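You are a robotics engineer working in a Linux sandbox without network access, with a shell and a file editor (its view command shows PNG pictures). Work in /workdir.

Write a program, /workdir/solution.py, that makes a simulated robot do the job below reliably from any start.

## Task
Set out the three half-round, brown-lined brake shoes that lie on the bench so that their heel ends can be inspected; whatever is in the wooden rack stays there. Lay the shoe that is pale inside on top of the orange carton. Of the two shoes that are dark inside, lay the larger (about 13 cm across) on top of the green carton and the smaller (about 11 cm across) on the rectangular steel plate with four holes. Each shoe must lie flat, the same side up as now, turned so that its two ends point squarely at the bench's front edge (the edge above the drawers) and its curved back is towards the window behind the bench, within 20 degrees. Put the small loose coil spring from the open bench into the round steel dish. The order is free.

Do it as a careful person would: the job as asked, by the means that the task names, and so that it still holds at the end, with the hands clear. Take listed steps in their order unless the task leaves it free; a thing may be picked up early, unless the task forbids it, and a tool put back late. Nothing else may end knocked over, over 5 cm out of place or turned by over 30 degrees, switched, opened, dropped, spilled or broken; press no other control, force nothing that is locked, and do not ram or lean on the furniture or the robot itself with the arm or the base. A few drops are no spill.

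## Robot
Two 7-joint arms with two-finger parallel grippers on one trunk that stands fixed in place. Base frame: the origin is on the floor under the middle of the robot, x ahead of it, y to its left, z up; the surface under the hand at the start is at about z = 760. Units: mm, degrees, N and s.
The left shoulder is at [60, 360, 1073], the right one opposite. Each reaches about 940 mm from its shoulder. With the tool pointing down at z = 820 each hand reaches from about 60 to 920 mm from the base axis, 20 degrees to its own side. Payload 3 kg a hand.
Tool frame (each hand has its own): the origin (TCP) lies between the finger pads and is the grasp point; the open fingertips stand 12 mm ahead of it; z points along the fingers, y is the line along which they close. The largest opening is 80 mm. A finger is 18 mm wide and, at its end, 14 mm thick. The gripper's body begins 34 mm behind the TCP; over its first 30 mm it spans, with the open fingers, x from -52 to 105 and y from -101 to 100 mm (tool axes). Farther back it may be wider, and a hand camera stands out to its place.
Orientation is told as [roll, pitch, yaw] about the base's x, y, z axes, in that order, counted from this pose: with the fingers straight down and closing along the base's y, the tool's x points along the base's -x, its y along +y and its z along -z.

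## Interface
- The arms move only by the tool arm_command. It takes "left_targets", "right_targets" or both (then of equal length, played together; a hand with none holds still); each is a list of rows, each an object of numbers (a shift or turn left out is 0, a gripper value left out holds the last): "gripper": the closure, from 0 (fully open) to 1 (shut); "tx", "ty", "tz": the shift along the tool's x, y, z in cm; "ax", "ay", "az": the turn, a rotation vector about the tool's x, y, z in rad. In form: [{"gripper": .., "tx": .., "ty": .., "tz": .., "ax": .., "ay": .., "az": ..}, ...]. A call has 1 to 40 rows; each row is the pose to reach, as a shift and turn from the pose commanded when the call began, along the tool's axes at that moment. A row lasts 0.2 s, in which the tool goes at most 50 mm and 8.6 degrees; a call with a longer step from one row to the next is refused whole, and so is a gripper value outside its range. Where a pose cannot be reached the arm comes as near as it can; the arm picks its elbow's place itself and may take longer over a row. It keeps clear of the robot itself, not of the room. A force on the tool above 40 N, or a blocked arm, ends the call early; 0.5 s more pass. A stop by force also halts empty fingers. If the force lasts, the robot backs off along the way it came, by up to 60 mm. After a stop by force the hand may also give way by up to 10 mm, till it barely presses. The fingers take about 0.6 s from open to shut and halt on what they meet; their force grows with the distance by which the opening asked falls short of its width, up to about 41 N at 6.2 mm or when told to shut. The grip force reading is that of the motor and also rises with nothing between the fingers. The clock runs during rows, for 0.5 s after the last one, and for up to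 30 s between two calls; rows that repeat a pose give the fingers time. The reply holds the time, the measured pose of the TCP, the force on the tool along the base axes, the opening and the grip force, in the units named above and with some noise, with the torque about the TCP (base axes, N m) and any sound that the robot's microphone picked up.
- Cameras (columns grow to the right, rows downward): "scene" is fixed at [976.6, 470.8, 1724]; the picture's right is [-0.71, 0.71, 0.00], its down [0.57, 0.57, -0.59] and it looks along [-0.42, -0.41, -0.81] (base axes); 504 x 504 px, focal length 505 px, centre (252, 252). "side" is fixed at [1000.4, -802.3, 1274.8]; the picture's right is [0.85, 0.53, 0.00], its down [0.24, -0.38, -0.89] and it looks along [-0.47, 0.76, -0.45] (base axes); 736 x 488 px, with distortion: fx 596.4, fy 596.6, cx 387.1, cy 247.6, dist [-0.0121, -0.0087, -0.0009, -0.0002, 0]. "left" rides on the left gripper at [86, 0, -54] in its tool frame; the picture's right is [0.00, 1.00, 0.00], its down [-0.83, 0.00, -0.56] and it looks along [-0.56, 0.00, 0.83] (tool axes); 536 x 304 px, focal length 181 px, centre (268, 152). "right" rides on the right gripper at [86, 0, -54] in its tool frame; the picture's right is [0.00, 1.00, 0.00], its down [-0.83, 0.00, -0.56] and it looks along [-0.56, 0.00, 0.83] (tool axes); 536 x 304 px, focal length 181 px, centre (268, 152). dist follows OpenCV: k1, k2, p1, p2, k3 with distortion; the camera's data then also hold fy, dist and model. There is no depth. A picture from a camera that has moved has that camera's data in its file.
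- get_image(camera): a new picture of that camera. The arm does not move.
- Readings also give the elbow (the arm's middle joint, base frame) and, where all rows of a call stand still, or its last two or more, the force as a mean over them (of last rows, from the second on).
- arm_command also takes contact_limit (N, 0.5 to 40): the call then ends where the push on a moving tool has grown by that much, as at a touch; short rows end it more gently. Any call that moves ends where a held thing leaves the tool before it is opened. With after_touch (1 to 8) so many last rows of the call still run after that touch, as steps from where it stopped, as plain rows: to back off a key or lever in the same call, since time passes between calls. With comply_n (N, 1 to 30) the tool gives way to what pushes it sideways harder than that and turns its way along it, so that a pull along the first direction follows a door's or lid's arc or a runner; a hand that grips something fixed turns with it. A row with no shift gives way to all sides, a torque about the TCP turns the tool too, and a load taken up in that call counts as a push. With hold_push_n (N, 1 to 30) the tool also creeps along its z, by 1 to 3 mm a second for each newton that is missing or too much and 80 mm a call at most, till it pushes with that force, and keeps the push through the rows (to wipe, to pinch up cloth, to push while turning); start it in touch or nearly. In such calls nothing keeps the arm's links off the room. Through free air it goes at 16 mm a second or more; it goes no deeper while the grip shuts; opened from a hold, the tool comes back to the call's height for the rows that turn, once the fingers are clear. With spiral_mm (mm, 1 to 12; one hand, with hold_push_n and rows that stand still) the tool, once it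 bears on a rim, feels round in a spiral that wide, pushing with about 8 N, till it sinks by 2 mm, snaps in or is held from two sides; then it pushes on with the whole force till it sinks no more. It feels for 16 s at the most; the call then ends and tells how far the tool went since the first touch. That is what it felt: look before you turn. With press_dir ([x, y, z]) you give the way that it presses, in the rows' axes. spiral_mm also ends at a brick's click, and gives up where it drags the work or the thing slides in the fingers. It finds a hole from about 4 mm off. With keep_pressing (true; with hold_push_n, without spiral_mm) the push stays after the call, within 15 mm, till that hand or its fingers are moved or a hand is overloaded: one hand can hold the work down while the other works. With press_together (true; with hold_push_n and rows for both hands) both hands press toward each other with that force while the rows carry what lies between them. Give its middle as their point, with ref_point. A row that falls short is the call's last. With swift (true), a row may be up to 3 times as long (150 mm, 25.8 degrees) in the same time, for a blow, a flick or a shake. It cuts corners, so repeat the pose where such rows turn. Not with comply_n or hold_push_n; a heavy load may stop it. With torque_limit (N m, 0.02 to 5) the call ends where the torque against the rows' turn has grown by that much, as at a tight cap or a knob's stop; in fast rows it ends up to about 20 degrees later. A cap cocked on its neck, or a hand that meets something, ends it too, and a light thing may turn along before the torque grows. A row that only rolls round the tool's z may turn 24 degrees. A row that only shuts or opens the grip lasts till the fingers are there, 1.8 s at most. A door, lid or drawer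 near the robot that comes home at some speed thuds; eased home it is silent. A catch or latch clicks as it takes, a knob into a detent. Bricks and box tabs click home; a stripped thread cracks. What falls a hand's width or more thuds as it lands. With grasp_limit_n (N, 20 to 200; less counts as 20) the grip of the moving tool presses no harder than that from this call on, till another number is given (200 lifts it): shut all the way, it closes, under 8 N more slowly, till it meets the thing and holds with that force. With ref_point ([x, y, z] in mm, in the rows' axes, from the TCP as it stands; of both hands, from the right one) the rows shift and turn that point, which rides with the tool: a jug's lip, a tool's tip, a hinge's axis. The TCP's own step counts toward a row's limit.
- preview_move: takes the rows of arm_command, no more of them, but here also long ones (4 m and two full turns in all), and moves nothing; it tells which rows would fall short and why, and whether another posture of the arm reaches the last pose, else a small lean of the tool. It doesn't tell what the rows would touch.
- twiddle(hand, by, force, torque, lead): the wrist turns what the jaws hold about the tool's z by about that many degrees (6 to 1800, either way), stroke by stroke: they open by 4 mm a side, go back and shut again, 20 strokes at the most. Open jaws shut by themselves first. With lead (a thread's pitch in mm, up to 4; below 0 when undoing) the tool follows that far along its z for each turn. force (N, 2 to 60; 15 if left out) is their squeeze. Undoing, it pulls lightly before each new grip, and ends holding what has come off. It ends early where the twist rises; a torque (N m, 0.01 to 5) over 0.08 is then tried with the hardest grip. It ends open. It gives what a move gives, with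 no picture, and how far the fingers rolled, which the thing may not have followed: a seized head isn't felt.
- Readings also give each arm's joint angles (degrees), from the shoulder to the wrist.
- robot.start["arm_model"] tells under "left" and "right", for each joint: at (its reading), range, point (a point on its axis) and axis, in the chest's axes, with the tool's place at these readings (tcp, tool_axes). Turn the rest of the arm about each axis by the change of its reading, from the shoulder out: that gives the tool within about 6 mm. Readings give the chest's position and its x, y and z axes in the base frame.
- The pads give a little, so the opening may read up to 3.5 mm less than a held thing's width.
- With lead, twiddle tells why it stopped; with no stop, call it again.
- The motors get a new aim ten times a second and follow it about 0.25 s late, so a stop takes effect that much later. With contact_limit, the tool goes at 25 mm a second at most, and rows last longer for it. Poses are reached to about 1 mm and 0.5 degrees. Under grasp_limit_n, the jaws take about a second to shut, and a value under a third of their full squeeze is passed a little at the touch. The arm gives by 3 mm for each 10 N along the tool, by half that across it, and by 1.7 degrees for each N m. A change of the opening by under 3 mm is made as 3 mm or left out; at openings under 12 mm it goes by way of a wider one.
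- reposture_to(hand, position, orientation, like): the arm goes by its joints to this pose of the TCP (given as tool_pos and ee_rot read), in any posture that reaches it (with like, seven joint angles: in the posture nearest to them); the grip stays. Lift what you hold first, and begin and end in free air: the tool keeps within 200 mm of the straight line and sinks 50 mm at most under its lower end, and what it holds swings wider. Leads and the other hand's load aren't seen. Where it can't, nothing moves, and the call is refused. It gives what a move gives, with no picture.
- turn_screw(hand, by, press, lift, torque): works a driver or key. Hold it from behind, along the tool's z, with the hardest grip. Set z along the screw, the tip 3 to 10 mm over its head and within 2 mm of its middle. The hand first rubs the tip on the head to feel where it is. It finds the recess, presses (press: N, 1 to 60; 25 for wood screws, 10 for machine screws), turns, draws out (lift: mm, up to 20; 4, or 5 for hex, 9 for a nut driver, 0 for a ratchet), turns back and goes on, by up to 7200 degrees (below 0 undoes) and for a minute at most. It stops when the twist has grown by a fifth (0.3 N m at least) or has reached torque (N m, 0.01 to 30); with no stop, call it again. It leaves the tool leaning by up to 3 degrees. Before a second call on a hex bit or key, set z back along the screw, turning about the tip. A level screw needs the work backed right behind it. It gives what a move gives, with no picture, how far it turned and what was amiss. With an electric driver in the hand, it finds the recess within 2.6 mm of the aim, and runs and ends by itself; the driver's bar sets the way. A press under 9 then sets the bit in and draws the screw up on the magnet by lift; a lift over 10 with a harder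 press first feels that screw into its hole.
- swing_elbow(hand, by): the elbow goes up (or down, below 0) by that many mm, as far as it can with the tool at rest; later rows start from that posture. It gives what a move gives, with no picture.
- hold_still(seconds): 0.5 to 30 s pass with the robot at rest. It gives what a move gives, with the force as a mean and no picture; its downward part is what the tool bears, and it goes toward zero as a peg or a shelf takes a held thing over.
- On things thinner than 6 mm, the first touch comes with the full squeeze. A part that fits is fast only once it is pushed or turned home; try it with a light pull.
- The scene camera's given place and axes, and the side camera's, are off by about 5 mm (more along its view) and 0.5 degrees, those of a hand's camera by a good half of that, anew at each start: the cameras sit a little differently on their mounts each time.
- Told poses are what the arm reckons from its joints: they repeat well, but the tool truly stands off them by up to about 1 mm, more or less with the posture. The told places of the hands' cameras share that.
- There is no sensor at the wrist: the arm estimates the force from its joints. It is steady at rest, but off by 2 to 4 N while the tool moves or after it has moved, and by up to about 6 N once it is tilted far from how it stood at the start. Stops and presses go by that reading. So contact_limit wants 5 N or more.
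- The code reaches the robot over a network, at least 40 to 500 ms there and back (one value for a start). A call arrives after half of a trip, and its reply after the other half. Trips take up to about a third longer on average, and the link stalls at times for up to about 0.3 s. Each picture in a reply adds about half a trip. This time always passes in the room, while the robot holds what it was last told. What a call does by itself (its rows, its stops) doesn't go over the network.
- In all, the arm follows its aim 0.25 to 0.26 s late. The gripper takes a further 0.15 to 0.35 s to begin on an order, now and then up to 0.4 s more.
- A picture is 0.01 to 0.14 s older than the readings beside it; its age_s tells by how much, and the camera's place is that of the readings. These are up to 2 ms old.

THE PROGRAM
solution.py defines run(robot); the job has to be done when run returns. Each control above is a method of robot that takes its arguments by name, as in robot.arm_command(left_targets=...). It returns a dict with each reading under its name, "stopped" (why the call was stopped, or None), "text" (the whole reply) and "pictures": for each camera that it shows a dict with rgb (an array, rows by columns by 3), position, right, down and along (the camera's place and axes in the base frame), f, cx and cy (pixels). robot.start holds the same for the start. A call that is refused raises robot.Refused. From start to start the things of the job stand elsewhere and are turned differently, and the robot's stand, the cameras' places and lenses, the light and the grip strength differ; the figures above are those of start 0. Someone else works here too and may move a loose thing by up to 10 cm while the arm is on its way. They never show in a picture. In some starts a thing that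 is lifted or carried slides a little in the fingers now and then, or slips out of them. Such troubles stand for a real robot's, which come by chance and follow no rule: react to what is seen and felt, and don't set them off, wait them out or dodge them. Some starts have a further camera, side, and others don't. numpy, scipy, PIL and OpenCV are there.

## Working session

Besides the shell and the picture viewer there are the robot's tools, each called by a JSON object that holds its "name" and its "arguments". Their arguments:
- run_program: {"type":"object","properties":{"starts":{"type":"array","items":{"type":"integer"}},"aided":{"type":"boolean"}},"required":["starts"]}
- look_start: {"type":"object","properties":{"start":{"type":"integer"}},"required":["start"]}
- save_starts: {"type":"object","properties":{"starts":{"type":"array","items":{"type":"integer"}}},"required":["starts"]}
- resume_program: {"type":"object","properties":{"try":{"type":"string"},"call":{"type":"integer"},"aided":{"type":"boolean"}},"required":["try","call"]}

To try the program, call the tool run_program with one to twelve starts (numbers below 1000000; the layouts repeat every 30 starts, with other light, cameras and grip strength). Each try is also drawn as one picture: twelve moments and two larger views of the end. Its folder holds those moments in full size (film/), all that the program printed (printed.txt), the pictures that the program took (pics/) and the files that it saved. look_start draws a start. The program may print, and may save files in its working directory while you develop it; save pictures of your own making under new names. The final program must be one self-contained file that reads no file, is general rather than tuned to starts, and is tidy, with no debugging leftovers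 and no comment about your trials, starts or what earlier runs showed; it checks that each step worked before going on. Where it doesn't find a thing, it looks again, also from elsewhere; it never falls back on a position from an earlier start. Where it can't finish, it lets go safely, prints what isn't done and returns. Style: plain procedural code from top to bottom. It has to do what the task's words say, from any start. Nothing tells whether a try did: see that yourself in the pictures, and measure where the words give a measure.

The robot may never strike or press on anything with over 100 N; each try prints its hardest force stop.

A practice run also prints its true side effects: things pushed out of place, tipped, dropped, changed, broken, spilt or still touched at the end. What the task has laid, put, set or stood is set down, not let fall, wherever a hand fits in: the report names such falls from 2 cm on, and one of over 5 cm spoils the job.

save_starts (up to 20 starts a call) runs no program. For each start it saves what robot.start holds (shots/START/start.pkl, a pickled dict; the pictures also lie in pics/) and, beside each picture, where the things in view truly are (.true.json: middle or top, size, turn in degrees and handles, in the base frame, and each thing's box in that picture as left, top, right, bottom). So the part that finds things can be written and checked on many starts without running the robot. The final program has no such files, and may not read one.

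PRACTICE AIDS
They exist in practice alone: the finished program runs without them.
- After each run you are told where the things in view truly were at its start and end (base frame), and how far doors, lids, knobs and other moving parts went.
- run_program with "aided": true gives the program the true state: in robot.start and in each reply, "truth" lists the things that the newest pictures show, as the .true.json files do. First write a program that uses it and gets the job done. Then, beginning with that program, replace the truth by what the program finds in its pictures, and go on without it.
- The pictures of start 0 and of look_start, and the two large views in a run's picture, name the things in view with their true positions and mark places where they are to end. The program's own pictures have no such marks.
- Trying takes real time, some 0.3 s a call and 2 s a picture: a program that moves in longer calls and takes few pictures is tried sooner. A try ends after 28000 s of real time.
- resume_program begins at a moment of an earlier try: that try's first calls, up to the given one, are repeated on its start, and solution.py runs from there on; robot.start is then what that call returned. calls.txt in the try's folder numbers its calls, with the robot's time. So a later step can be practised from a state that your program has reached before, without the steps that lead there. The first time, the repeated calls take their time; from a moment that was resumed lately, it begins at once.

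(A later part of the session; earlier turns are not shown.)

```bash
cd /workdir/runs; for s in 1 2 4 6 7 8 9 10 11; do echo "== $s"; grep -E "CHANGED|LOST|lies|Trace|Error|survey" 005_start$s/log.txt | grep -v "CHANGED shut" | sed -e 's/time_s.*//' -e "s/'size.*'yaw/yaw/" -e "s/'box.*//" | cut -c1-170; done; echo; grep -E "inhand|PLAN|lift|carry" 005_start6/log.txt | cut -c1-150 | tail -42
```

```text
== 1
LOST 
  lies {'name': 'clutch spring', 'centre': [473.0, 109.0, 770.0], yaw': 24.0, 'tilt': 90, 'foot_top_z': [756.0, 783.0]}
  set t 118.2 err [ 0.1  0.2 -0.3  0.3 -0.2] gap 22.3 21.3 F [-1.0, -2.6, 1.6] q [ -12   21   13  125   -8   35 -102] stopped in row 12 (right hand): the force on the too
  set t 142.9 err [-0.5 -0.   1.  -0.3  0.3] gap 22.6 21.0 F [0.8, -0.8, -1.6] q [ -23    2   23  159   -3   19 -123] stopped in row 10 (right hand): the force on the too
LOST 
  lies {'name': 'small iron brake shoe', 'centre': [467.0, 280.0, 772.0], yaw': 55.0, 'tilt': 0, 'foot_top_z': [760.0, 785.0]}
  set t 187.4 err [ 0.2 -0.4  1.8  0.3  0. ] gap 22.0 21.5 F [-0.3, 0.3, 1.5] q [ 31  66 -22  62  16  53  67] stopped in row 11 (left hand): the force on the tool changed
== 2
  set t 120.0 err [ 0.3 -0.7  1.2  0.1 -0.1] gap 20.4 36.0 F [-1.2, -1.0, 1.5] q [-107  -52  127  116   61   46  -18] stopped in row 11 (left hand): the force on the tool
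LOST 
  lies {'name': 'oily iron brake shoe', 'centre': [452.0, -168.0, 772.0], yaw': -94.0, 'tilt': 0, 'foot_top_z': [760.0, 785.0]}
  set t 170.3 err [ 0.3 -0.4 -0.9  0.2 -0. ] gap 22.4 36.2 F [-0.9, -0.7, 3.3] q [-37  24  36 126 -24  37 -93] stopped in row 11 (right hand): the force on the tool chang
  set t 202.6 err [ 0.7  0.1 -0.2  0.1 -0.2] gap 22.0 35.2 F [0.3, 0.6, 2.7] q [-19  -4  28 166   7  18 -88] stopped in row 12 (right hand): the force on the tool changed
  CHANGED carry spring [601. 170. 764.   0.] -> [619. 146. 764. -21.] tilt 0 t 235.5
  CHANGED carry dish [601. 170. 760.   7.] -> [619. 146. 760. -14.] tilt 0 t 235.5
  set t 239.3 err [ 0.1 -0.8 20.6 -0.  -0.1] gap 19.2 36.0 F [-0.8, -1.1, 1.7] q [ 30  62 -18  65   9  54  70] stopped in row 4 (left hand): the force on the tool changed
== 4
  set t 96.9 err [1.1 0.1 1.2 0.1 0.1] gap 18.9 40.6 F [-0.9, 0.0, 2.2] q [-142  -63  136   81   49   56 -158] stopped in row 11 (left hand): the force on the tool change
  set t 130.1 err [ 1.3 -0.1 -0.5 -0.4  0.1] gap 21.9 41.2 F [-1.6, -0.8, 3.8] q [-6 47 -3 79  3 54 80] stopped in row 11 (right hand): the force on the tool changed by a
  set t 160.3 err [ 0.8 -0.1 -0.2 -0.   0. ] gap 22.1 40.6 F [0.6, 1.0, 0.2] q [-37  19  29 137 -41  25 -99] stopped in row 11 (right hand): the force on the tool changed
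  set t 187.1 err [ 0.1 -0.2 -0.1  0.  -0.1] gap 21.0 41.0 F [-0.9, 0.4, 1.3] q [-131  -70  130   74   55   61  -98] stopped in row 11 (left hand): the force on the tool 
== 6
LOST 
  lies {'name': 'clutch spring', 'centre': [532.0, 427.0, 777.0], yaw': 40.0, 'tilt': 0, 'foot_top_z': [760.0, 794.0]}
LOST 
  lies {'name': 'clutch spring', 'centre': [629.0, 392.0, 770.0], yaw': -75.0, 'tilt': 90, 'foot_top_z': [756.0, 783.0]}
LOST 
  lies {'name': 'oily iron brake shoe', 'centre': [487.0, -47.0, 772.0], yaw': -1.0, 'tilt': 0, 'foot_top_z': [760.0, 785.0]}
  set t 183.3 err [-0.2  0.3  0.1 -0.4 -0. ] gap 22.0 26.7 F [0.5, -3.4, -0.4] q [-44  22  26 126 -16  36  84] stopped in row 12 (right hand): the force on the tool chang
LOST 
  lies {'name': 'small iron brake shoe', 'centre': [519.0, 304.0, 772.0], yaw': 34.0, 'tilt': 0, 'foot_top_z': [760.0, 785.0]}
LOST 
  lies {'name': 'small iron brake shoe', 'centre': [551.0, 256.0, 772.0], yaw': 1.0, 'tilt': 0, 'foot_top_z': [760.0, 785.0]}
LOST 
  lies {'name': 'small iron brake shoe', 'centre': [569.0, 231.0, 772.0], yaw': -30.0, 'tilt': 0, 'foot_top_z': [760.0, 785.0]}
LOST 
  lies {'name': 'small iron brake shoe', 'centre': [568.0, 229.0, 772.0], yaw': -30.0, 'tilt': 0, 'foot_top_z': [760.0, 785.0]}
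LOST 
  lies {'name': 'small iron brake shoe', 'centre': [567.0, 227.0, 772.0], yaw': -30.0, 'tilt': 0, 'foot_top_z': [760.0, 785.0]}
LOST 
  lies {'name': 'small iron brake shoe', 'centre': [582.0, 211.0, 772.0], yaw': -47.0, 'tilt': 0, 'foot_top_z': [760.0, 785.0]}
== 7
  set t 110.8 err [-0.1  0.2  1.3  0.1  0.2] gap 19.6 33.8 F [0.5, -0.8, 0.0] q [-11  54  15  81  -6  48 -98] stopped in row 12 (left hand): the force on the tool changed
  set t 142.2 err [ 0.1 -0.5 -0.5  0.4  0.1] gap 22.1 34.3 F [-0.6, -0.6, -0.2] q [-14  60  30  61 -28  65 104] stopped in row 12 (right hand): the force on the tool chan
LOST 
  lies {'name': 'large aluminium brake shoe', 'centre': [594.0, 119.0, 772.0], yaw': -122.0, 'tilt': 0, 'foot_top_z': [760.0, 785.0]}
LOST 
  CHANGED lost pale shoe [ 474.3 -213.8  747.    39. ] -> [ 479.3 -219.8  760.    39. ] tilt 90 t 179.9
  lies {'name': 'large aluminium brake shoe', 'centre': [505.0, -199.0, 788.0], yaw': -51.0, 'tilt': 90, 'foot_top_z': [760.0, 815.0]}
  set t 206.2 err [0.7 0.2 0.8 0.1 0. ] gap 21.0 35.0 F [1.2, -0.7, -1.0] q [12 67 -2 56 14 57 94] stopped in row 11 (left hand): the force on the tool changed by as much
== 8
  set t 125.6 err [ 0.2  0.5  0.7 -0.1 -0. ] gap 20.2 31.9 F [0.3, 1.0, -1.3] q [-139  -65  132   81   53   57   20] stopped in row 12 (left hand): the force on the tool 
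  set t 161.3 err [-0.1 -0.8  0.1  0.1  0. ] gap 22.2 32.4 F [-1.8, 0.0, 4.7] q [-44  62  47  70 -45  66 -50] stopped in row 11 (right hand): the force on the tool change
  set t 193.4 err [ 0.9  0.1  0.1 -0.3  0.4] gap 22.3 32.4 F [-2.0, -0.1, 2.9] q [-32  47  55 108 -60  58 -54] stopped in row 11 (right hand): the force on the tool chang
  set t 227.6 err [-0.8 -0.3 -0.3  0.   0.1] gap 20.8 31.9 F [1.9, 0.9, -1.6] q [  -3   79   45   49  -68   59 -110] stopped in row 10 (left hand): the force on the tool 
== 9
  set t 124.6 err [ 0.5 -0.9  1.2  0.2  0.2] gap 20.0 26.0 F [1.0, 1.5, 2.5] q [  -3   60   32   79  -46   44 -134] stopped in row 10 (left hand): the force on the tool c
  set t 163.4 err [0.1 0.4 0.5 0.  0.1] gap 22.2 26.0 F [1.3, -3.2, 0.4] q [-3 56  1 62 -1 62 71] stopped in row 10 (right hand): the force on the tool changed by as much
LOST 
  lies {'name': 'large aluminium brake shoe', 'centre': [606.0, 150.0, 772.0], yaw': -15.0, 'tilt': 0, 'foot_top_z': [760.0, 785.0]}
  set t 213.3 err [ 0.3  0.2  0.2 -0.  -0.2] gap 21.8 26.3 F [-0.2, 0.0, -0.9] q [  1  20   0 129   0  31  73] stopped in row 12 (right hand): the force on the tool chang
LOST 
  lies {'name': 'small iron brake shoe', 'centre': [583.0, 416.0, 772.0], yaw': 98.0, 'tilt': 0, 'foot_top_z': [760.0, 785.0]}
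  set t 264.2 err [ 0.2 -0.8  0.2 -0.4  0.3] gap 20.7 25.9 F [-0.8, 0.1, 0.8] q [-114  -43  144  114   42   37  -89] stopped in row 12 (left hand): the force on the tool 
== 10
  set t 109.0 err [0.4 0.  1.3 0.2 0.2] gap 19.6 28.7 F [2.7, -0.3, 0.7] q [-24  69  43  70 -42  53 -39] stopped in row 10 (left hand): the force on the tool changed by a
  set t 147.3 err [-0.3 -0.5  1.4  0.2 -0.1] gap 22.4 28.4 F [-1.0, 1.0, 3.3] q [  0  59 -19  60  18  64  35] stopped in row 11 (right hand): the force on the tool change
  set t 177.9 err [-0.6 -0.1  1.   0.2  0. ] gap 22.8 29.0 F [-0.8, 2.1, 3.9] q [  4  22  -7 127 -45  30 -71] stopped in row 10 (right hand): the force on the tool change
  set t 213.6 err [-0.3 -0.3  0.1  0.  -0.1] gap 21.0 29.0 F [1.8, -2.0, 1.0] q [-17  81  61  60 -66  71  -1] stopped in row 11 (left hand): the force on the tool changed
== 11
  CHANGED hover spring [565. 266. 760. -22.] -> [508. 211. 760. -21.] tilt 0 t 85.3
  set t 104.9 err [ 0.1 -0.1  1.  -0.   0.2] gap 20.2 38.4 F [-0.8, -1.5, 0.7] q [-20  58  34  82 -37  51  64] stopped in row 12 (left hand): the force on the tool change
  set t 133.2 err [-0.3  0.1  0.1  0.2  0. ] gap 22.5 39.1 F [3.2, -0.6, -1.6] q [-30  25  24 118 -33  53 -39] stopped in row 10 (right hand): the force on the tool chang
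  set t 163.3 err [-0.3  0.4  0.3 -0.1  0.2] gap 22.1 39.0 F [-0.4, -1.4, 2.9] q [-108  -62  142   65   37   64  -57] stopped in row 12 (left hand): the force on the tool
  set t 188.8 err [ 1.1 -0.6 -0.1  0.  -0. ] gap 20.8 39.3 F [-0.1, -0.5, -1.2] q [-128  -52  143   98   42   45  -94] stopped in row 12 (left hand): the force on the too

  inhand over [ 49.8   0.4  15.1 -89.8   0.3] tilt 0 [875.0, 901.0]
  inhand set [ 49.3   0.3  14.6 -90.4  -0. ] tilt 0 [850.0, 875.0]
PLAN pale shoe 0.0 right [ 48.5   0.   14.5 -90.    0. ] [ 601. -334.  830.    0.] True
  inhand shut [ 4.980e+01 -2.000e-01  1.300e+01  2.698e+02 -0.000e+00] tilt 0 [761.0, 786.0]
  lift t 205.8 err [ 0.5 -0.1  0.1  0.2 -0. ] gap 22.0 26.6 F [-0.6, -1.3, -1.9] q [ 15  53  45  98 -48  50 -21] 
  inhand lift [ 5.000e+01 -2.000e-01  1.360e+01  2.702e+02 -0.000e+00] tilt 0 [786.0, 811.0]
  carry t 212.9 err [-0.8 -0.8  0.   0.  -0.1] gap 22.0 26.8 F [-1.6, -1.1, -2.2] q [-14  20  17 119  -9  42  98] 
  inhand carry [ 49.7   0.2  13.5 -90.   -0.1] tilt 0 [891.0, 916.0]
  inhand over [ 49.6   0.6  13.4 -90.    0.3] tilt 0 [856.0, 881.0]
  inhand set [ 49.2   0.1  13.2 -89.9  -0.3] tilt 0 [830.0, 855.0]
PLAN small dark shoe 0.7 left [ 38.    0.   14.5 -90.    0. ] [677.8 134.  768.    0. ] True
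  inhand shut [ 39.5   0.2  14.8 -90.   -0.1] tilt 0 [760.0, 785.0]
  lift t 241.5 err [-0.4 -0.2 -1.   0.   0.3] gap 20.9 26.6 F [0.6, 2.0, -2.2] q [-102  -41  115  145   72   39   38] 
  inhand lift [ 40.4   0.5  14.5 -90.    0.3] tilt 1 [784.0, 809.0]
  carry t 244.7 err [-192.7  172.1  -32.9  112.5    0.2] gap 0.0 20.7 F [0.2, 1.3, 1.2] q [-107  -37  121  138   60   37  -12] stopped in row 10 (left
  inhand carry [  26.6   -4.6   49.6 -101.5    0.2] tilt 0 [760.0, 785.0]
PLAN small dark shoe 0.1 left [ 38.    0.   14.5 -90.    0. ] [677.8 134.  768.    0. ] True
  inhand shut [ 40.2  -0.2  14.8 -90.1  -0.1] tilt 0 [760.0, 785.0]
  lift t 258.3 err [-0.4 -0.1 -0.6 -0.1 -0. ] gap 20.9 26.7 F [1.1, 1.4, -2.0] q [-107  -39  121  140   64   37   -4] 
  inhand lift [ 39.6   0.7  14.9 -90.1  -0. ] tilt 0 [784.0, 810.0]
  carry t 261.7 err [-137.7  121.2  -26.    61.5   -0. ] gap 0.0 20.3 F [-0.3, 1.1, 0.5] q [-115  -37  130  128   49   38  -50] stopped in row 10 (lef
  inhand carry [  25.9  -27.1   56.5 -119.5   -0. ] tilt 0 [760.0, 785.0]
PLAN small dark shoe 0.0 left [ 38.    0.   14.5 -90.    0. ] [677.8 134.  768.    0. ] True
  inhand shut [ 40.3   0.3  14.6 -90.   -0.2] tilt 0 [760.0, 785.0]
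  lift t 276.7 err [-0.5 -0.3  0.3 -0.   0.4] gap 20.9 26.7 F [-0.6, 1.1, -1.2] q [-110  -39  126  132   57   38  -27] 
  inhand lift [ 39.7   0.5  15.8 -90.    0.4] tilt 1 [784.0, 811.0]
  carry t 279.6 err [-111.7   89.   -24.1   44.7    0.3] gap 0.0 20.9 F [-0.4, 1.7, 0.2] q [-118  -38  133  122   45   39  -61] stopped in row 8 (left
  inhand carry [  37.8  -34.4   58.4 -105.3    0.3] tilt 0 [760.0, 785.0]
PLAN small dark shoe 0.0 left [ 38.    0.   14.5 -90.    0. ] [677.8 134.  768.    0. ] True
  inhand shut [ 39.3   0.2  14.7 -90.2   0. ] tilt 0 [760.0, 785.0]
  lift t 294.4 err [ 0.4 -0.3 -0.4 -0.2 -0. ] gap 0.0 21.3 F [0.2, 1.0, 0.0] q [-116  -38  133  127   51   36  -52] stopped in row 3 (left hand): the 
  inhand lift [ 40.2  -0.3  39.1 -90.2  -0. ] tilt 0 [760.0, 785.0]
PLAN small dark shoe 0.0 left [ 38.    0.   14.5 -90.    0. ] [677.8 134.  768.    0. ] True
  inhand shut [ 39.7   0.2  14.9 -90.2   0.3] tilt 0 [760.0, 786.0]
  lift t 308.9 err [ 0.3  0.4  0.1 -0.2 -0.3] gap 0.0 21.2 F [-1.6, 1.0, -0.2] q [-115  -39  132  127   52   36  -52] stopped in row 3 (left hand): th
  inhand lift [ 40.7   0.1  39.6 -90.2  -0.3] tilt 0 [760.0, 785.0]
PLAN small dark shoe 0.0 left [ 38.    0.   14.5 -90.    0. ] [677.8 134.  768.    0. ] True
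  inhand shut [ 40.   -0.7  14.7 -89.6   0.2] tilt 0 [760.0, 786.0]
  lift t 323.8 err [-0.3  0.1  0.1 -0.1  0.1] gap 20.9 26.9 F [0.2, 1.7, -2.3] q [-114  -39  131  127   52   37  -52] 
  inhand lift [ 39.8  -0.9  14.6 -90.1   0.1] tilt 0 [785.0, 810.0]
  carry t 326.5 err [-89.2  62.4 -20.7  25.8  -0.2] gap 0.0 21.5 F [-1.1, 2.9, -0.7] q [-120  -40  136  116   43   41  -76] stopped in row 6 (left han
  inhand carry [  49.8  -41.1   61.8 -107.2   -0.2] tilt 0 [760.0, 785.0]
```

```bash
cd /workdir; ls dev runs; cat dev/motion.py
```

```text
dev:
__pycache__
a.png
aided.py
b.png
base0.py
base1.py
common.py
h.png
motion.py
sc0.png
sc12.png
sc18.png
sc6.png
t1.py
t2.py
t3.py
v1.py

runs:
002_start0
003_start0
003_start1
003_start16
003_start5
004_start0
004_start3
004_start5
005_start1
005_start10
005_start11
005_start2
005_start4
005_start6
005_start7
005_start8
005_start9
import itertools
from types import SimpleNamespace

import cv2
import numpy as np
from scipy import ndimage
from scipy.optimize import least_squares
from scipy.spatial.transform import Rotation

BENCH = 760.0
SIDE = {"left": 1, "right": -1}
MAP_ORIGIN, MAP_SIZE, MAP_STEP = np.array([260.0, -720.0]), (390, 700), 2.0
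RADIUS = {"pale shoe": 59.0, "large dark shoe": 59.0, "small dark shoe": 48.5, "spring": 10.5, "dish": 62.0}
SIDES = {"orange carton": (140.0, 120.0), "green carton": (100.0, 90.0), "plate": (100.0, 80.0)}
HEIGHT = {"pale shoe": 25.0, "large dark shoe": 25.0, "small dark shoe": 25.0, "spring": 34.0,
          "orange carton": 70.0, "green carton": 90.0, "plate": 8.0, "dish": 26.0}
TARGET = {"spring": "dish", "large dark shoe": "green carton", "pale shoe": "orange carton", "small dark shoe": "plate"}
DISH_FLOOR = 3.0
SHOE_ARC, SHOE_WALL = 81.0, 21.0
OPENING = 44.0


def wrap(angle, middle=0.0):
    return (angle - middle + 180.0) % 360.0 - 180.0 + middle


def turn(xy, angle):
    c, s = np.cos(np.radians(angle)), np.sin(np.radians(angle))
    return np.stack([c * xy[..., 0] - s * xy[..., 1], s * xy[..., 0] + c * xy[..., 1]], -1)


def polar(radius, angle):
    return np.stack([radius * np.cos(np.radians(angle)), radius * np.sin(np.radians(angle))], -1)


def lattice(*ranges):
    return np.array(list(itertools.product(*ranges)), float)


def tool_axes(poses):
    poses = np.asarray(poses, float)
    angles = np.stack([0 * poses[..., 3], poses[..., 4], poses[..., 3]], -1)
    return Rotation.from_euler("xyz", angles, degrees=True).as_matrix() * [-1, 1, -1]


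def to_base(poses, place):
    """Tool poses given in the frame of a thing at place (x, y, z, yaw), in the base frame."""
    out = np.array(poses, float)
    out[..., :2] = turn(out[..., :2], place[3]) + place[:2]
    out[..., 2:4] += place[2:4]
    return out


def to_thing(pose, place):
    out = np.array(pose, float)
    out[:2] = turn(out[:2] - place[:2], -place[3])
    out[2:4] -= place[2:4]
    return out


def shoulder(job, hand):
    return np.array(job.model[hand]["point"][1]) + job.chest


def unwind(job, hand, poses):
    """The same poses, with the yaw counted the way that the wrist can turn there."""
    poses = np.array(poses, float)
    away = poses[..., :2] - shoulder(job, hand)[:2]
    poses[..., 3] = wrap(poses[..., 3], np.degrees(np.arctan2(away[..., 1], away[..., 0])) - 45 * SIDE[hand])
    return poses


def strain(job, hand, poses):
    """How awkward each pose is for the arm with its elbow up: 0 is easy, inf is out of reach."""
    arm = {key: np.array(value, float) for key, value in job.model[hand].items()}
    away = poses[:, :2] - shoulder(job, hand)[:2]
    bearing = np.degrees(np.arctan2(away[:, 1], away[:, 0]))
    q = np.tile([0.0, 30, 0, 105, 0, 50, 0], (len(poses), 1))
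    q[:, 0], q[:, 6] = -SIDE[hand] * bearing, SIDE[hand] * (poses[:, 3] - bearing)
    wanted, free = tool_axes(poses), [0, 1, 3, 4, 5, 6]
    for _ in range(25):
        frame, shift, lines = Rotation.identity(len(poses)), np.zeros((len(poses), 3)), []
        for j in range(7):
            axis, point = frame.apply(arm["axis"][j]), frame.apply(arm["point"][j]) + shift
            step = Rotation.from_rotvec(axis * np.radians(q[:, j:j + 1] - arm["at"][j]))
            frame, shift = step * frame, step.apply(shift - point) + point
            lines.append((axis, point))
        tcp = frame.apply(arm["tcp"]) + shift
        twist = Rotation.from_matrix(wanted @ arm["tool_axes"]) * frame.inv()
        error = np.hstack([poses[:, :3] - job.chest - tcp, 200 * twist.as_rotvec()])
        J = np.stack([np.hstack([np.cross(lines[j][0], tcp - lines[j][1]), 200 * lines[j][0]]) for j in free], 2)
        change = np.linalg.solve(J.mT @ J + 200 * np.eye(6), J.mT @ error[..., None])[..., 0]
        q[:, free] += np.clip(np.degrees(change), -20, 20)
    slack = np.minimum(q - arm["range"][:, 0], arm["range"][:, 1] - q).min(1)
    cost = (np.clip(25 - slack, 0, None) / 10 + np.clip(62 - q[:, 3], 0, None) / 8
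            + np.clip(15 - q[:, 5], 0, None) / 8 + np.clip(abs(q[:, 4]) - 45, 0, None) / 15)
    unfit = (np.linalg.norm(error, axis=1) > 3) | (slack < 5) | (q[:, 3] < 42) | (SIDE[hand] * poses[:, 1] < -270)
    return np.where(unfit, np.inf, cost)


def hand_points(opening):
    """Points on the underside of the fingers, the gripper's body and its camera, in the tool frame."""
    parts = [lattice((-9, 0, 9), side * (opening / 2 + np.array([0, 0.5, 1]) * thick), (z,))
             for side in (1, -1) for z, thick in ((12, 14), (-4, 17), (-20, 24))]
    parts.append(lattice((-33, -11, 11, 33), np.linspace(-102, 102, 11), (-34,)))
    parts.append(lattice((-52, 60, 82, 105), (-24, 0, 24), (-34,)))
    parts.append(lattice((-45, 0, 45), (-45, 0, 45), (-90,)))
    return np.vstack(parts)


def footprint(kind):
    """The outline of a thing, in its own frame."""
    if kind in SIDES:
        return np.array([[1, 1], [-1, 1], [-1, -1], [1, -1]]) * SIDES[kind] / 2
    if "shoe" in kind:
        angles = np.linspace(-SHOE_ARC, SHOE_ARC, 13)
        return np.vstack([polar(RADIUS[kind], angles), polar(RADIUS[kind] - SHOE_WALL, angles[::-1])])
    return polar(RADIUS[kind], np.arange(0, 360, 15))


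def stamp(kind, place, margin=0.0, scale=1.0):
    corners = (turn(footprint(kind) * scale, place[3]) + place[:2] - MAP_ORIGIN) / MAP_STEP
    mask = cv2.fillPoly(np.zeros(MAP_SIZE[::-1], np.uint8), [np.round(corners * 16).astype(np.int32)], 1, shift=4)
    return grow(mask, margin) > 0


def grow(heights, margin):
    width = 2 * int(round(margin / MAP_STEP)) + 1
    return cv2.dilate(heights, cv2.getStructuringElement(cv2.MORPH_ELLIPSE, (width, width)))


def relief(job, without=()):
    """Heights over the bench: the measured clutter and the things of the job where they are now."""
    heights = job.clutter.copy()
    for kind, place in job.places.items():
        if kind not in without:
            mask = stamp(kind, place)
            if kind == "dish":
                mask &= ~stamp(kind, place, scale=0.8)
            heights[mask] = np.maximum(heights[mask], place[2] + HEIGHT[kind] - BENCH)
    return heights


def intrusion(heights, poses, points):
    """How far each point, carried by the tool at each pose, lies under the relief."""
    world = poses[:, None, :3] + points @ tool_axes(poses).mT
    cell = np.clip(np.round((world[..., :2] - MAP_ORIGIN) / MAP_STEP), 0, np.array(MAP_SIZE) - 1).astype(int)
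    return BENCH + heights[cell[..., 1], cell[..., 0]] - world[..., 2]


def crowding(heights, poses, points):
    """How near the points come to anything at each pose: 0 is well clear, from 5 on they may touch."""
    cost = np.zeros(len(poses))
    above = np.clip(-points[:, 2], 0, 30) / 30
    for margin, weight in ((1, 6.0), (6, 2.0), (12, 0.8), (22, 0.3)):
        depth = intrusion(grow(heights, margin), poses, points) + above * margin * 0.7
        cost += weight * np.clip(depth.max(1) / 4, 0, 1) * (1 + np.clip(depth, 0, 10).sum(1) / 100)
    return cost


def grasps(kind):
    """Tool poses that hold the thing, in its own frame, and how little each is liked."""
    leans = (0, -8, 10, 18, 25, 32)
    if kind == "spring":
        yaw, lean = lattice(range(0, 360, 20), leans).T
        return np.column_stack([0 * yaw, 0 * yaw, 22 + 0 * yaw, yaw, lean]), abs(lean) / 15
    along, flip, lean = lattice((-62, -53, -36, -18, 0, 18, 36, 53, 62), (-90, 90), leans).T
    height = 2.5 + 12 * np.cos(np.radians(lean)) + 9 * np.sin(np.radians(abs(lean)))
    poses = np.column_stack([polar(RADIUS[kind] - SHOE_WALL / 2, along), height, along + flip, lean])
    return poses, abs(lean) / 15 + (along / 60) ** 2


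def load_points(kind, hold):
    """Points on the underside of a thing that is held at hold, in the tool frame."""
    outline = footprint(kind)
    return (np.column_stack([outline, np.zeros(len(outline))]) - hold[:3]) @ tool_axes(hold)


def goals(job, kind):
    """Places on its target where the thing may be laid, and how little each is liked."""
    x, y, z, _ = job.places[TARGET[kind]]
    if kind == "spring":
        return [(np.array([x - back, y, z + DISH_FLOOR, yaw]), back / 12) for back in (0, 15) for yaw in range(0, 360, 20)]
    middle = np.array([RADIUS[kind] * 0.56, 0])
    top = z + HEIGHT[TARGET[kind]]
    return [(np.array([*([x, y] - turn(middle + [back, 0], job.heading + skew)), top, job.heading + skew]), abs(skew) / 4 + back / 5)
            for back in (0, 8) for skew in (0, -6, 6)]


def pose_costs(job, hand, heights, poses):
    poses = unwind(job, hand, poses)
    return strain(job, hand, poses) + crowding(heights, poses, hand_points(OPENING))


def best_move(job, kind, start, ends):
    """The cheapest way to take the thing from start to one of the ends: cost, hand, hold, end."""
    holds, dislike = grasps(kind)
    heights = relief(job, without=[kind])
    best = (np.inf, None, None, None)
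    for hand in SIDE:
        first = dislike + pose_costs(job, hand, heights, to_base(holds, start))
        usable = np.flatnonzero(np.isfinite(first))
        if len(usable):
            second = pose_costs(job, hand, heights, np.vstack([to_base(holds[usable], end) for end, _ in ends]))
            total = second.reshape(len(ends), -1) + first[usable] + np.array([[extra] for _, extra in ends])
            e, g = np.unravel_index(total.argmin(), total.shape)
            if total[e, g] < best[0]:
                best = (total[e, g], hand, holds[usable[g]], ends[e][0])
    return best


def free_spots(job, kind):
    """A few places on the bare bench, within reach of both hands, to set the thing down on the way."""
    room = ndimage.distance_transform_edt((relief(job, without=[kind]) < 3) & job.bare) * MAP_STEP
    x, y = np.meshgrid(*[MAP_ORIGIN[k] + MAP_STEP * np.arange(MAP_SIZE[k]) for k in (0, 1)])
    target = job.places[TARGET[kind]]
    merit = np.minimum(room, 95) - 0.06 * np.hypot(x - 570, y - np.clip(target[1], -40, 250))
    merit[room < RADIUS[kind] + 8] = -np.inf
    spots = []
    while len(spots) < 3 and np.isfinite(merit.max()):
        at = np.unravel_index(merit.argmax(), merit.shape)
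        middle = np.array([x[at], y[at]]) - polar(RADIUS[kind] * 0.4, job.heading)
        spots.append(np.array([*middle, BENCH, job.heading]))
        merit[np.hypot(x - x[at], y - y[at]) < 90] = -np.inf
    return spots


def plan(job, kind):
    """The next move of a thing: hand, hold, where it ends, and whether that is its target."""
    start, ends = job.places[kind], goals(job, kind)
    best = (*best_move(job, kind, start, ends), True)
    if best[0] > 4:
        for spot in free_spots(job, kind):
            first = best_move(job, kind, start, [(spot, 0)])
            cost = first[0] + best_move(job, kind, spot, ends)[0] + 3
            if cost < best[0]:
                best = (cost, *first[1:], False)
    return best


def tool_pose(job, hand):
    angles = job.reply[hand + "_ee_rot"]
    return np.array(job.reply[hand + "_tool_pos"]), Rotation.from_euler("xyz", angles, degrees=True).as_matrix() * [-1, 1, -1]


def pose_now(job, hand):
    position, axes = tool_pose(job, hand)
    yaw = np.degrees(np.arctan2(-axes[0, 1], axes[1, 1]))
    return np.array([*position, wrap(yaw, job.yaw[hand]), np.degrees(np.arctan2(axes[2, 0], -axes[2, 2]))])


def send(job, hand, way, opening=None, **limits):
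    """Plays the poses as rows. Returns why the arm stopped early, or None."""
    for first in range(0, len(way), 40):
        part = np.array(way[first:first + 40], float)
        position, axes = tool_pose(job, hand)
        steps = np.hstack([(part[:, :3] - position) @ axes / 10, Rotation.from_matrix(axes.T @ tool_axes(part)).as_rotvec()])
        rows = [dict(zip(("tx", "ty", "tz", "ax", "ay", "az"), map(float, step))) for step in steps]
        if opening is not None:
            rows = [dict(row, gripper=1 - opening / 80) for row in rows]
        job.reply = job.robot.arm_command(**{hand + "_targets": rows}, **limits)
        job.yaw[hand] = part[np.linalg.norm(np.hstack([part[:, :3] - tool_pose(job, hand)[0], (tool_axes(part) - tool_pose(job, hand)[1]).reshape(-1, 9) * 100]), axis=1).argmin(), 3]
        if job.reply["stopped"]:
            return job.reply["stopped"]
    return None


def line(start, end, step):
    count = max(1, np.ceil(np.linalg.norm((end - start)[:3]) / step), np.ceil(np.hypot(*(end - start)[3:]) / min(7.5, step / 4)))
    return list(np.linspace(start, end, int(count) + 1)[1:])


def travel(job, hand, goal, load=None, opening=None):
    """Goes to a pose, rising as far as the relief asks. load: the kind and the hold of what is carried."""
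    start, goal = pose_now(job, hand), unwind(job, hand, goal)
    points = hand_points(80 if load is None else 20)
    if load is not None:
        points = np.vstack([points, load_points(*load)])
    part = np.linspace(0, 1, len(line(start, goal, 10)) + 1)
    path = start + part[:, None] * (goal - start)
    outward = np.diff([np.linalg.norm(p[:2] - shoulder(job, hand)[:2]) for p in (start, goal)])[0]
    path[:, 3:] = start[3:] + (part ** (0.6 if outward > 150 else 1.6 if outward < -150 else 1))[:, None] * (goal - start)[3:]
    heights = grow(relief(job, without=[load[0]] if load else []), 16)
    lift = np.clip(intrusion(heights, path, points).max(1) + (22 if load else 14), 0, None)
    floor = path[:, 2] + lift
    run = np.r_[0, np.cumsum(np.linalg.norm(np.diff(path[:, [0, 1, 3]], axis=0) * [1, 1, 2], axis=1))]
    path[:, 2] = (floor - 0.7 * np.clip(abs(run[:, None] - run) - 30, 0, None)).max(1)
    path = np.vstack([start, path, goal])
    pace = np.maximum(np.linalg.norm(np.diff(path[:, :3], axis=0), axis=1) / (30 if load else 42), np.hypot(*np.diff(path[:, 3:], axis=0).T) / 7.5)
    clock = np.r_[0, np.cumsum(pace + 1e-6)]
    ticks = np.r_[np.linspace(0, clock[1], int(np.ceil(clock[1])) + 1)[1:],
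                  np.linspace(clock[1], clock[-2], int(np.ceil(clock[-2] - clock[1])) + 1)[1:],
                  np.linspace(clock[-2], clock[-1], int(np.ceil(clock[-1] - clock[-2])) + 1)[1:]]
    way = np.column_stack([np.interp(ticks, clock, column) for column in path.T])
    return send(job, hand, way, opening)


def raised(pose, by):
    return pose + [0, 0, by, 0, 0]


def look_pose(point, yaw, lean, distance):
    """The tool pose whose camera has the point a little above the middle of its picture."""
    offset = np.array([86, 0, -54]) + distance * np.array([-0.47, 0, 0.883])
    return np.array([*(point - tool_axes([0, 0, 0, yaw, lean]) @ offset), yaw, lean])


def park_pose(hand):
    return np.array([400.0, 500 * SIDE[hand], 1060, 0, 0])


def survey_poses(hand):
    if hand == "right":
        return [(450, -470, 1100, 0, 10), (450, -200, 1100, 0, 10), (620, -80, 1100, 0, 0), (640, -330, 1100, 0, 0), (640, -580, 1100, 0, 0),
                (720, -470, 1100, 80, 10), (780, -600, 1100, 160, 25), (820, -400, 1100, 175, 25), (790, -200, 1100, 180, 25),
                (600, -150, 1100, 180, 10), (580, -460, 1100, 165, 10), (520, -330, 1100, 90, 10)]
    return [(430, 450, 960, 0, 12), (430, 240, 960, 0, 12), (430, 20, 960, 0, 12), (580, 0, 960, 0, 0), (580, 230, 960, 0, 0), (580, 460, 960, 0, 0),
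            (750, 440, 960, 0, 0), (750, 250, 960, 0, 0), (720, 60, 960, 0, 0), (760, 200, 960, -100, 12),
            (800, 100, 950, -180, 25), (830, 340, 950, -170, 25), (660, 440, 960, -160, 12), (660, 220, 960, -180, 12), (640, 0, 960, -180, 12),
            (500, 100, 960, -180, 12), (500, 340, 960, -160, 12)]
```

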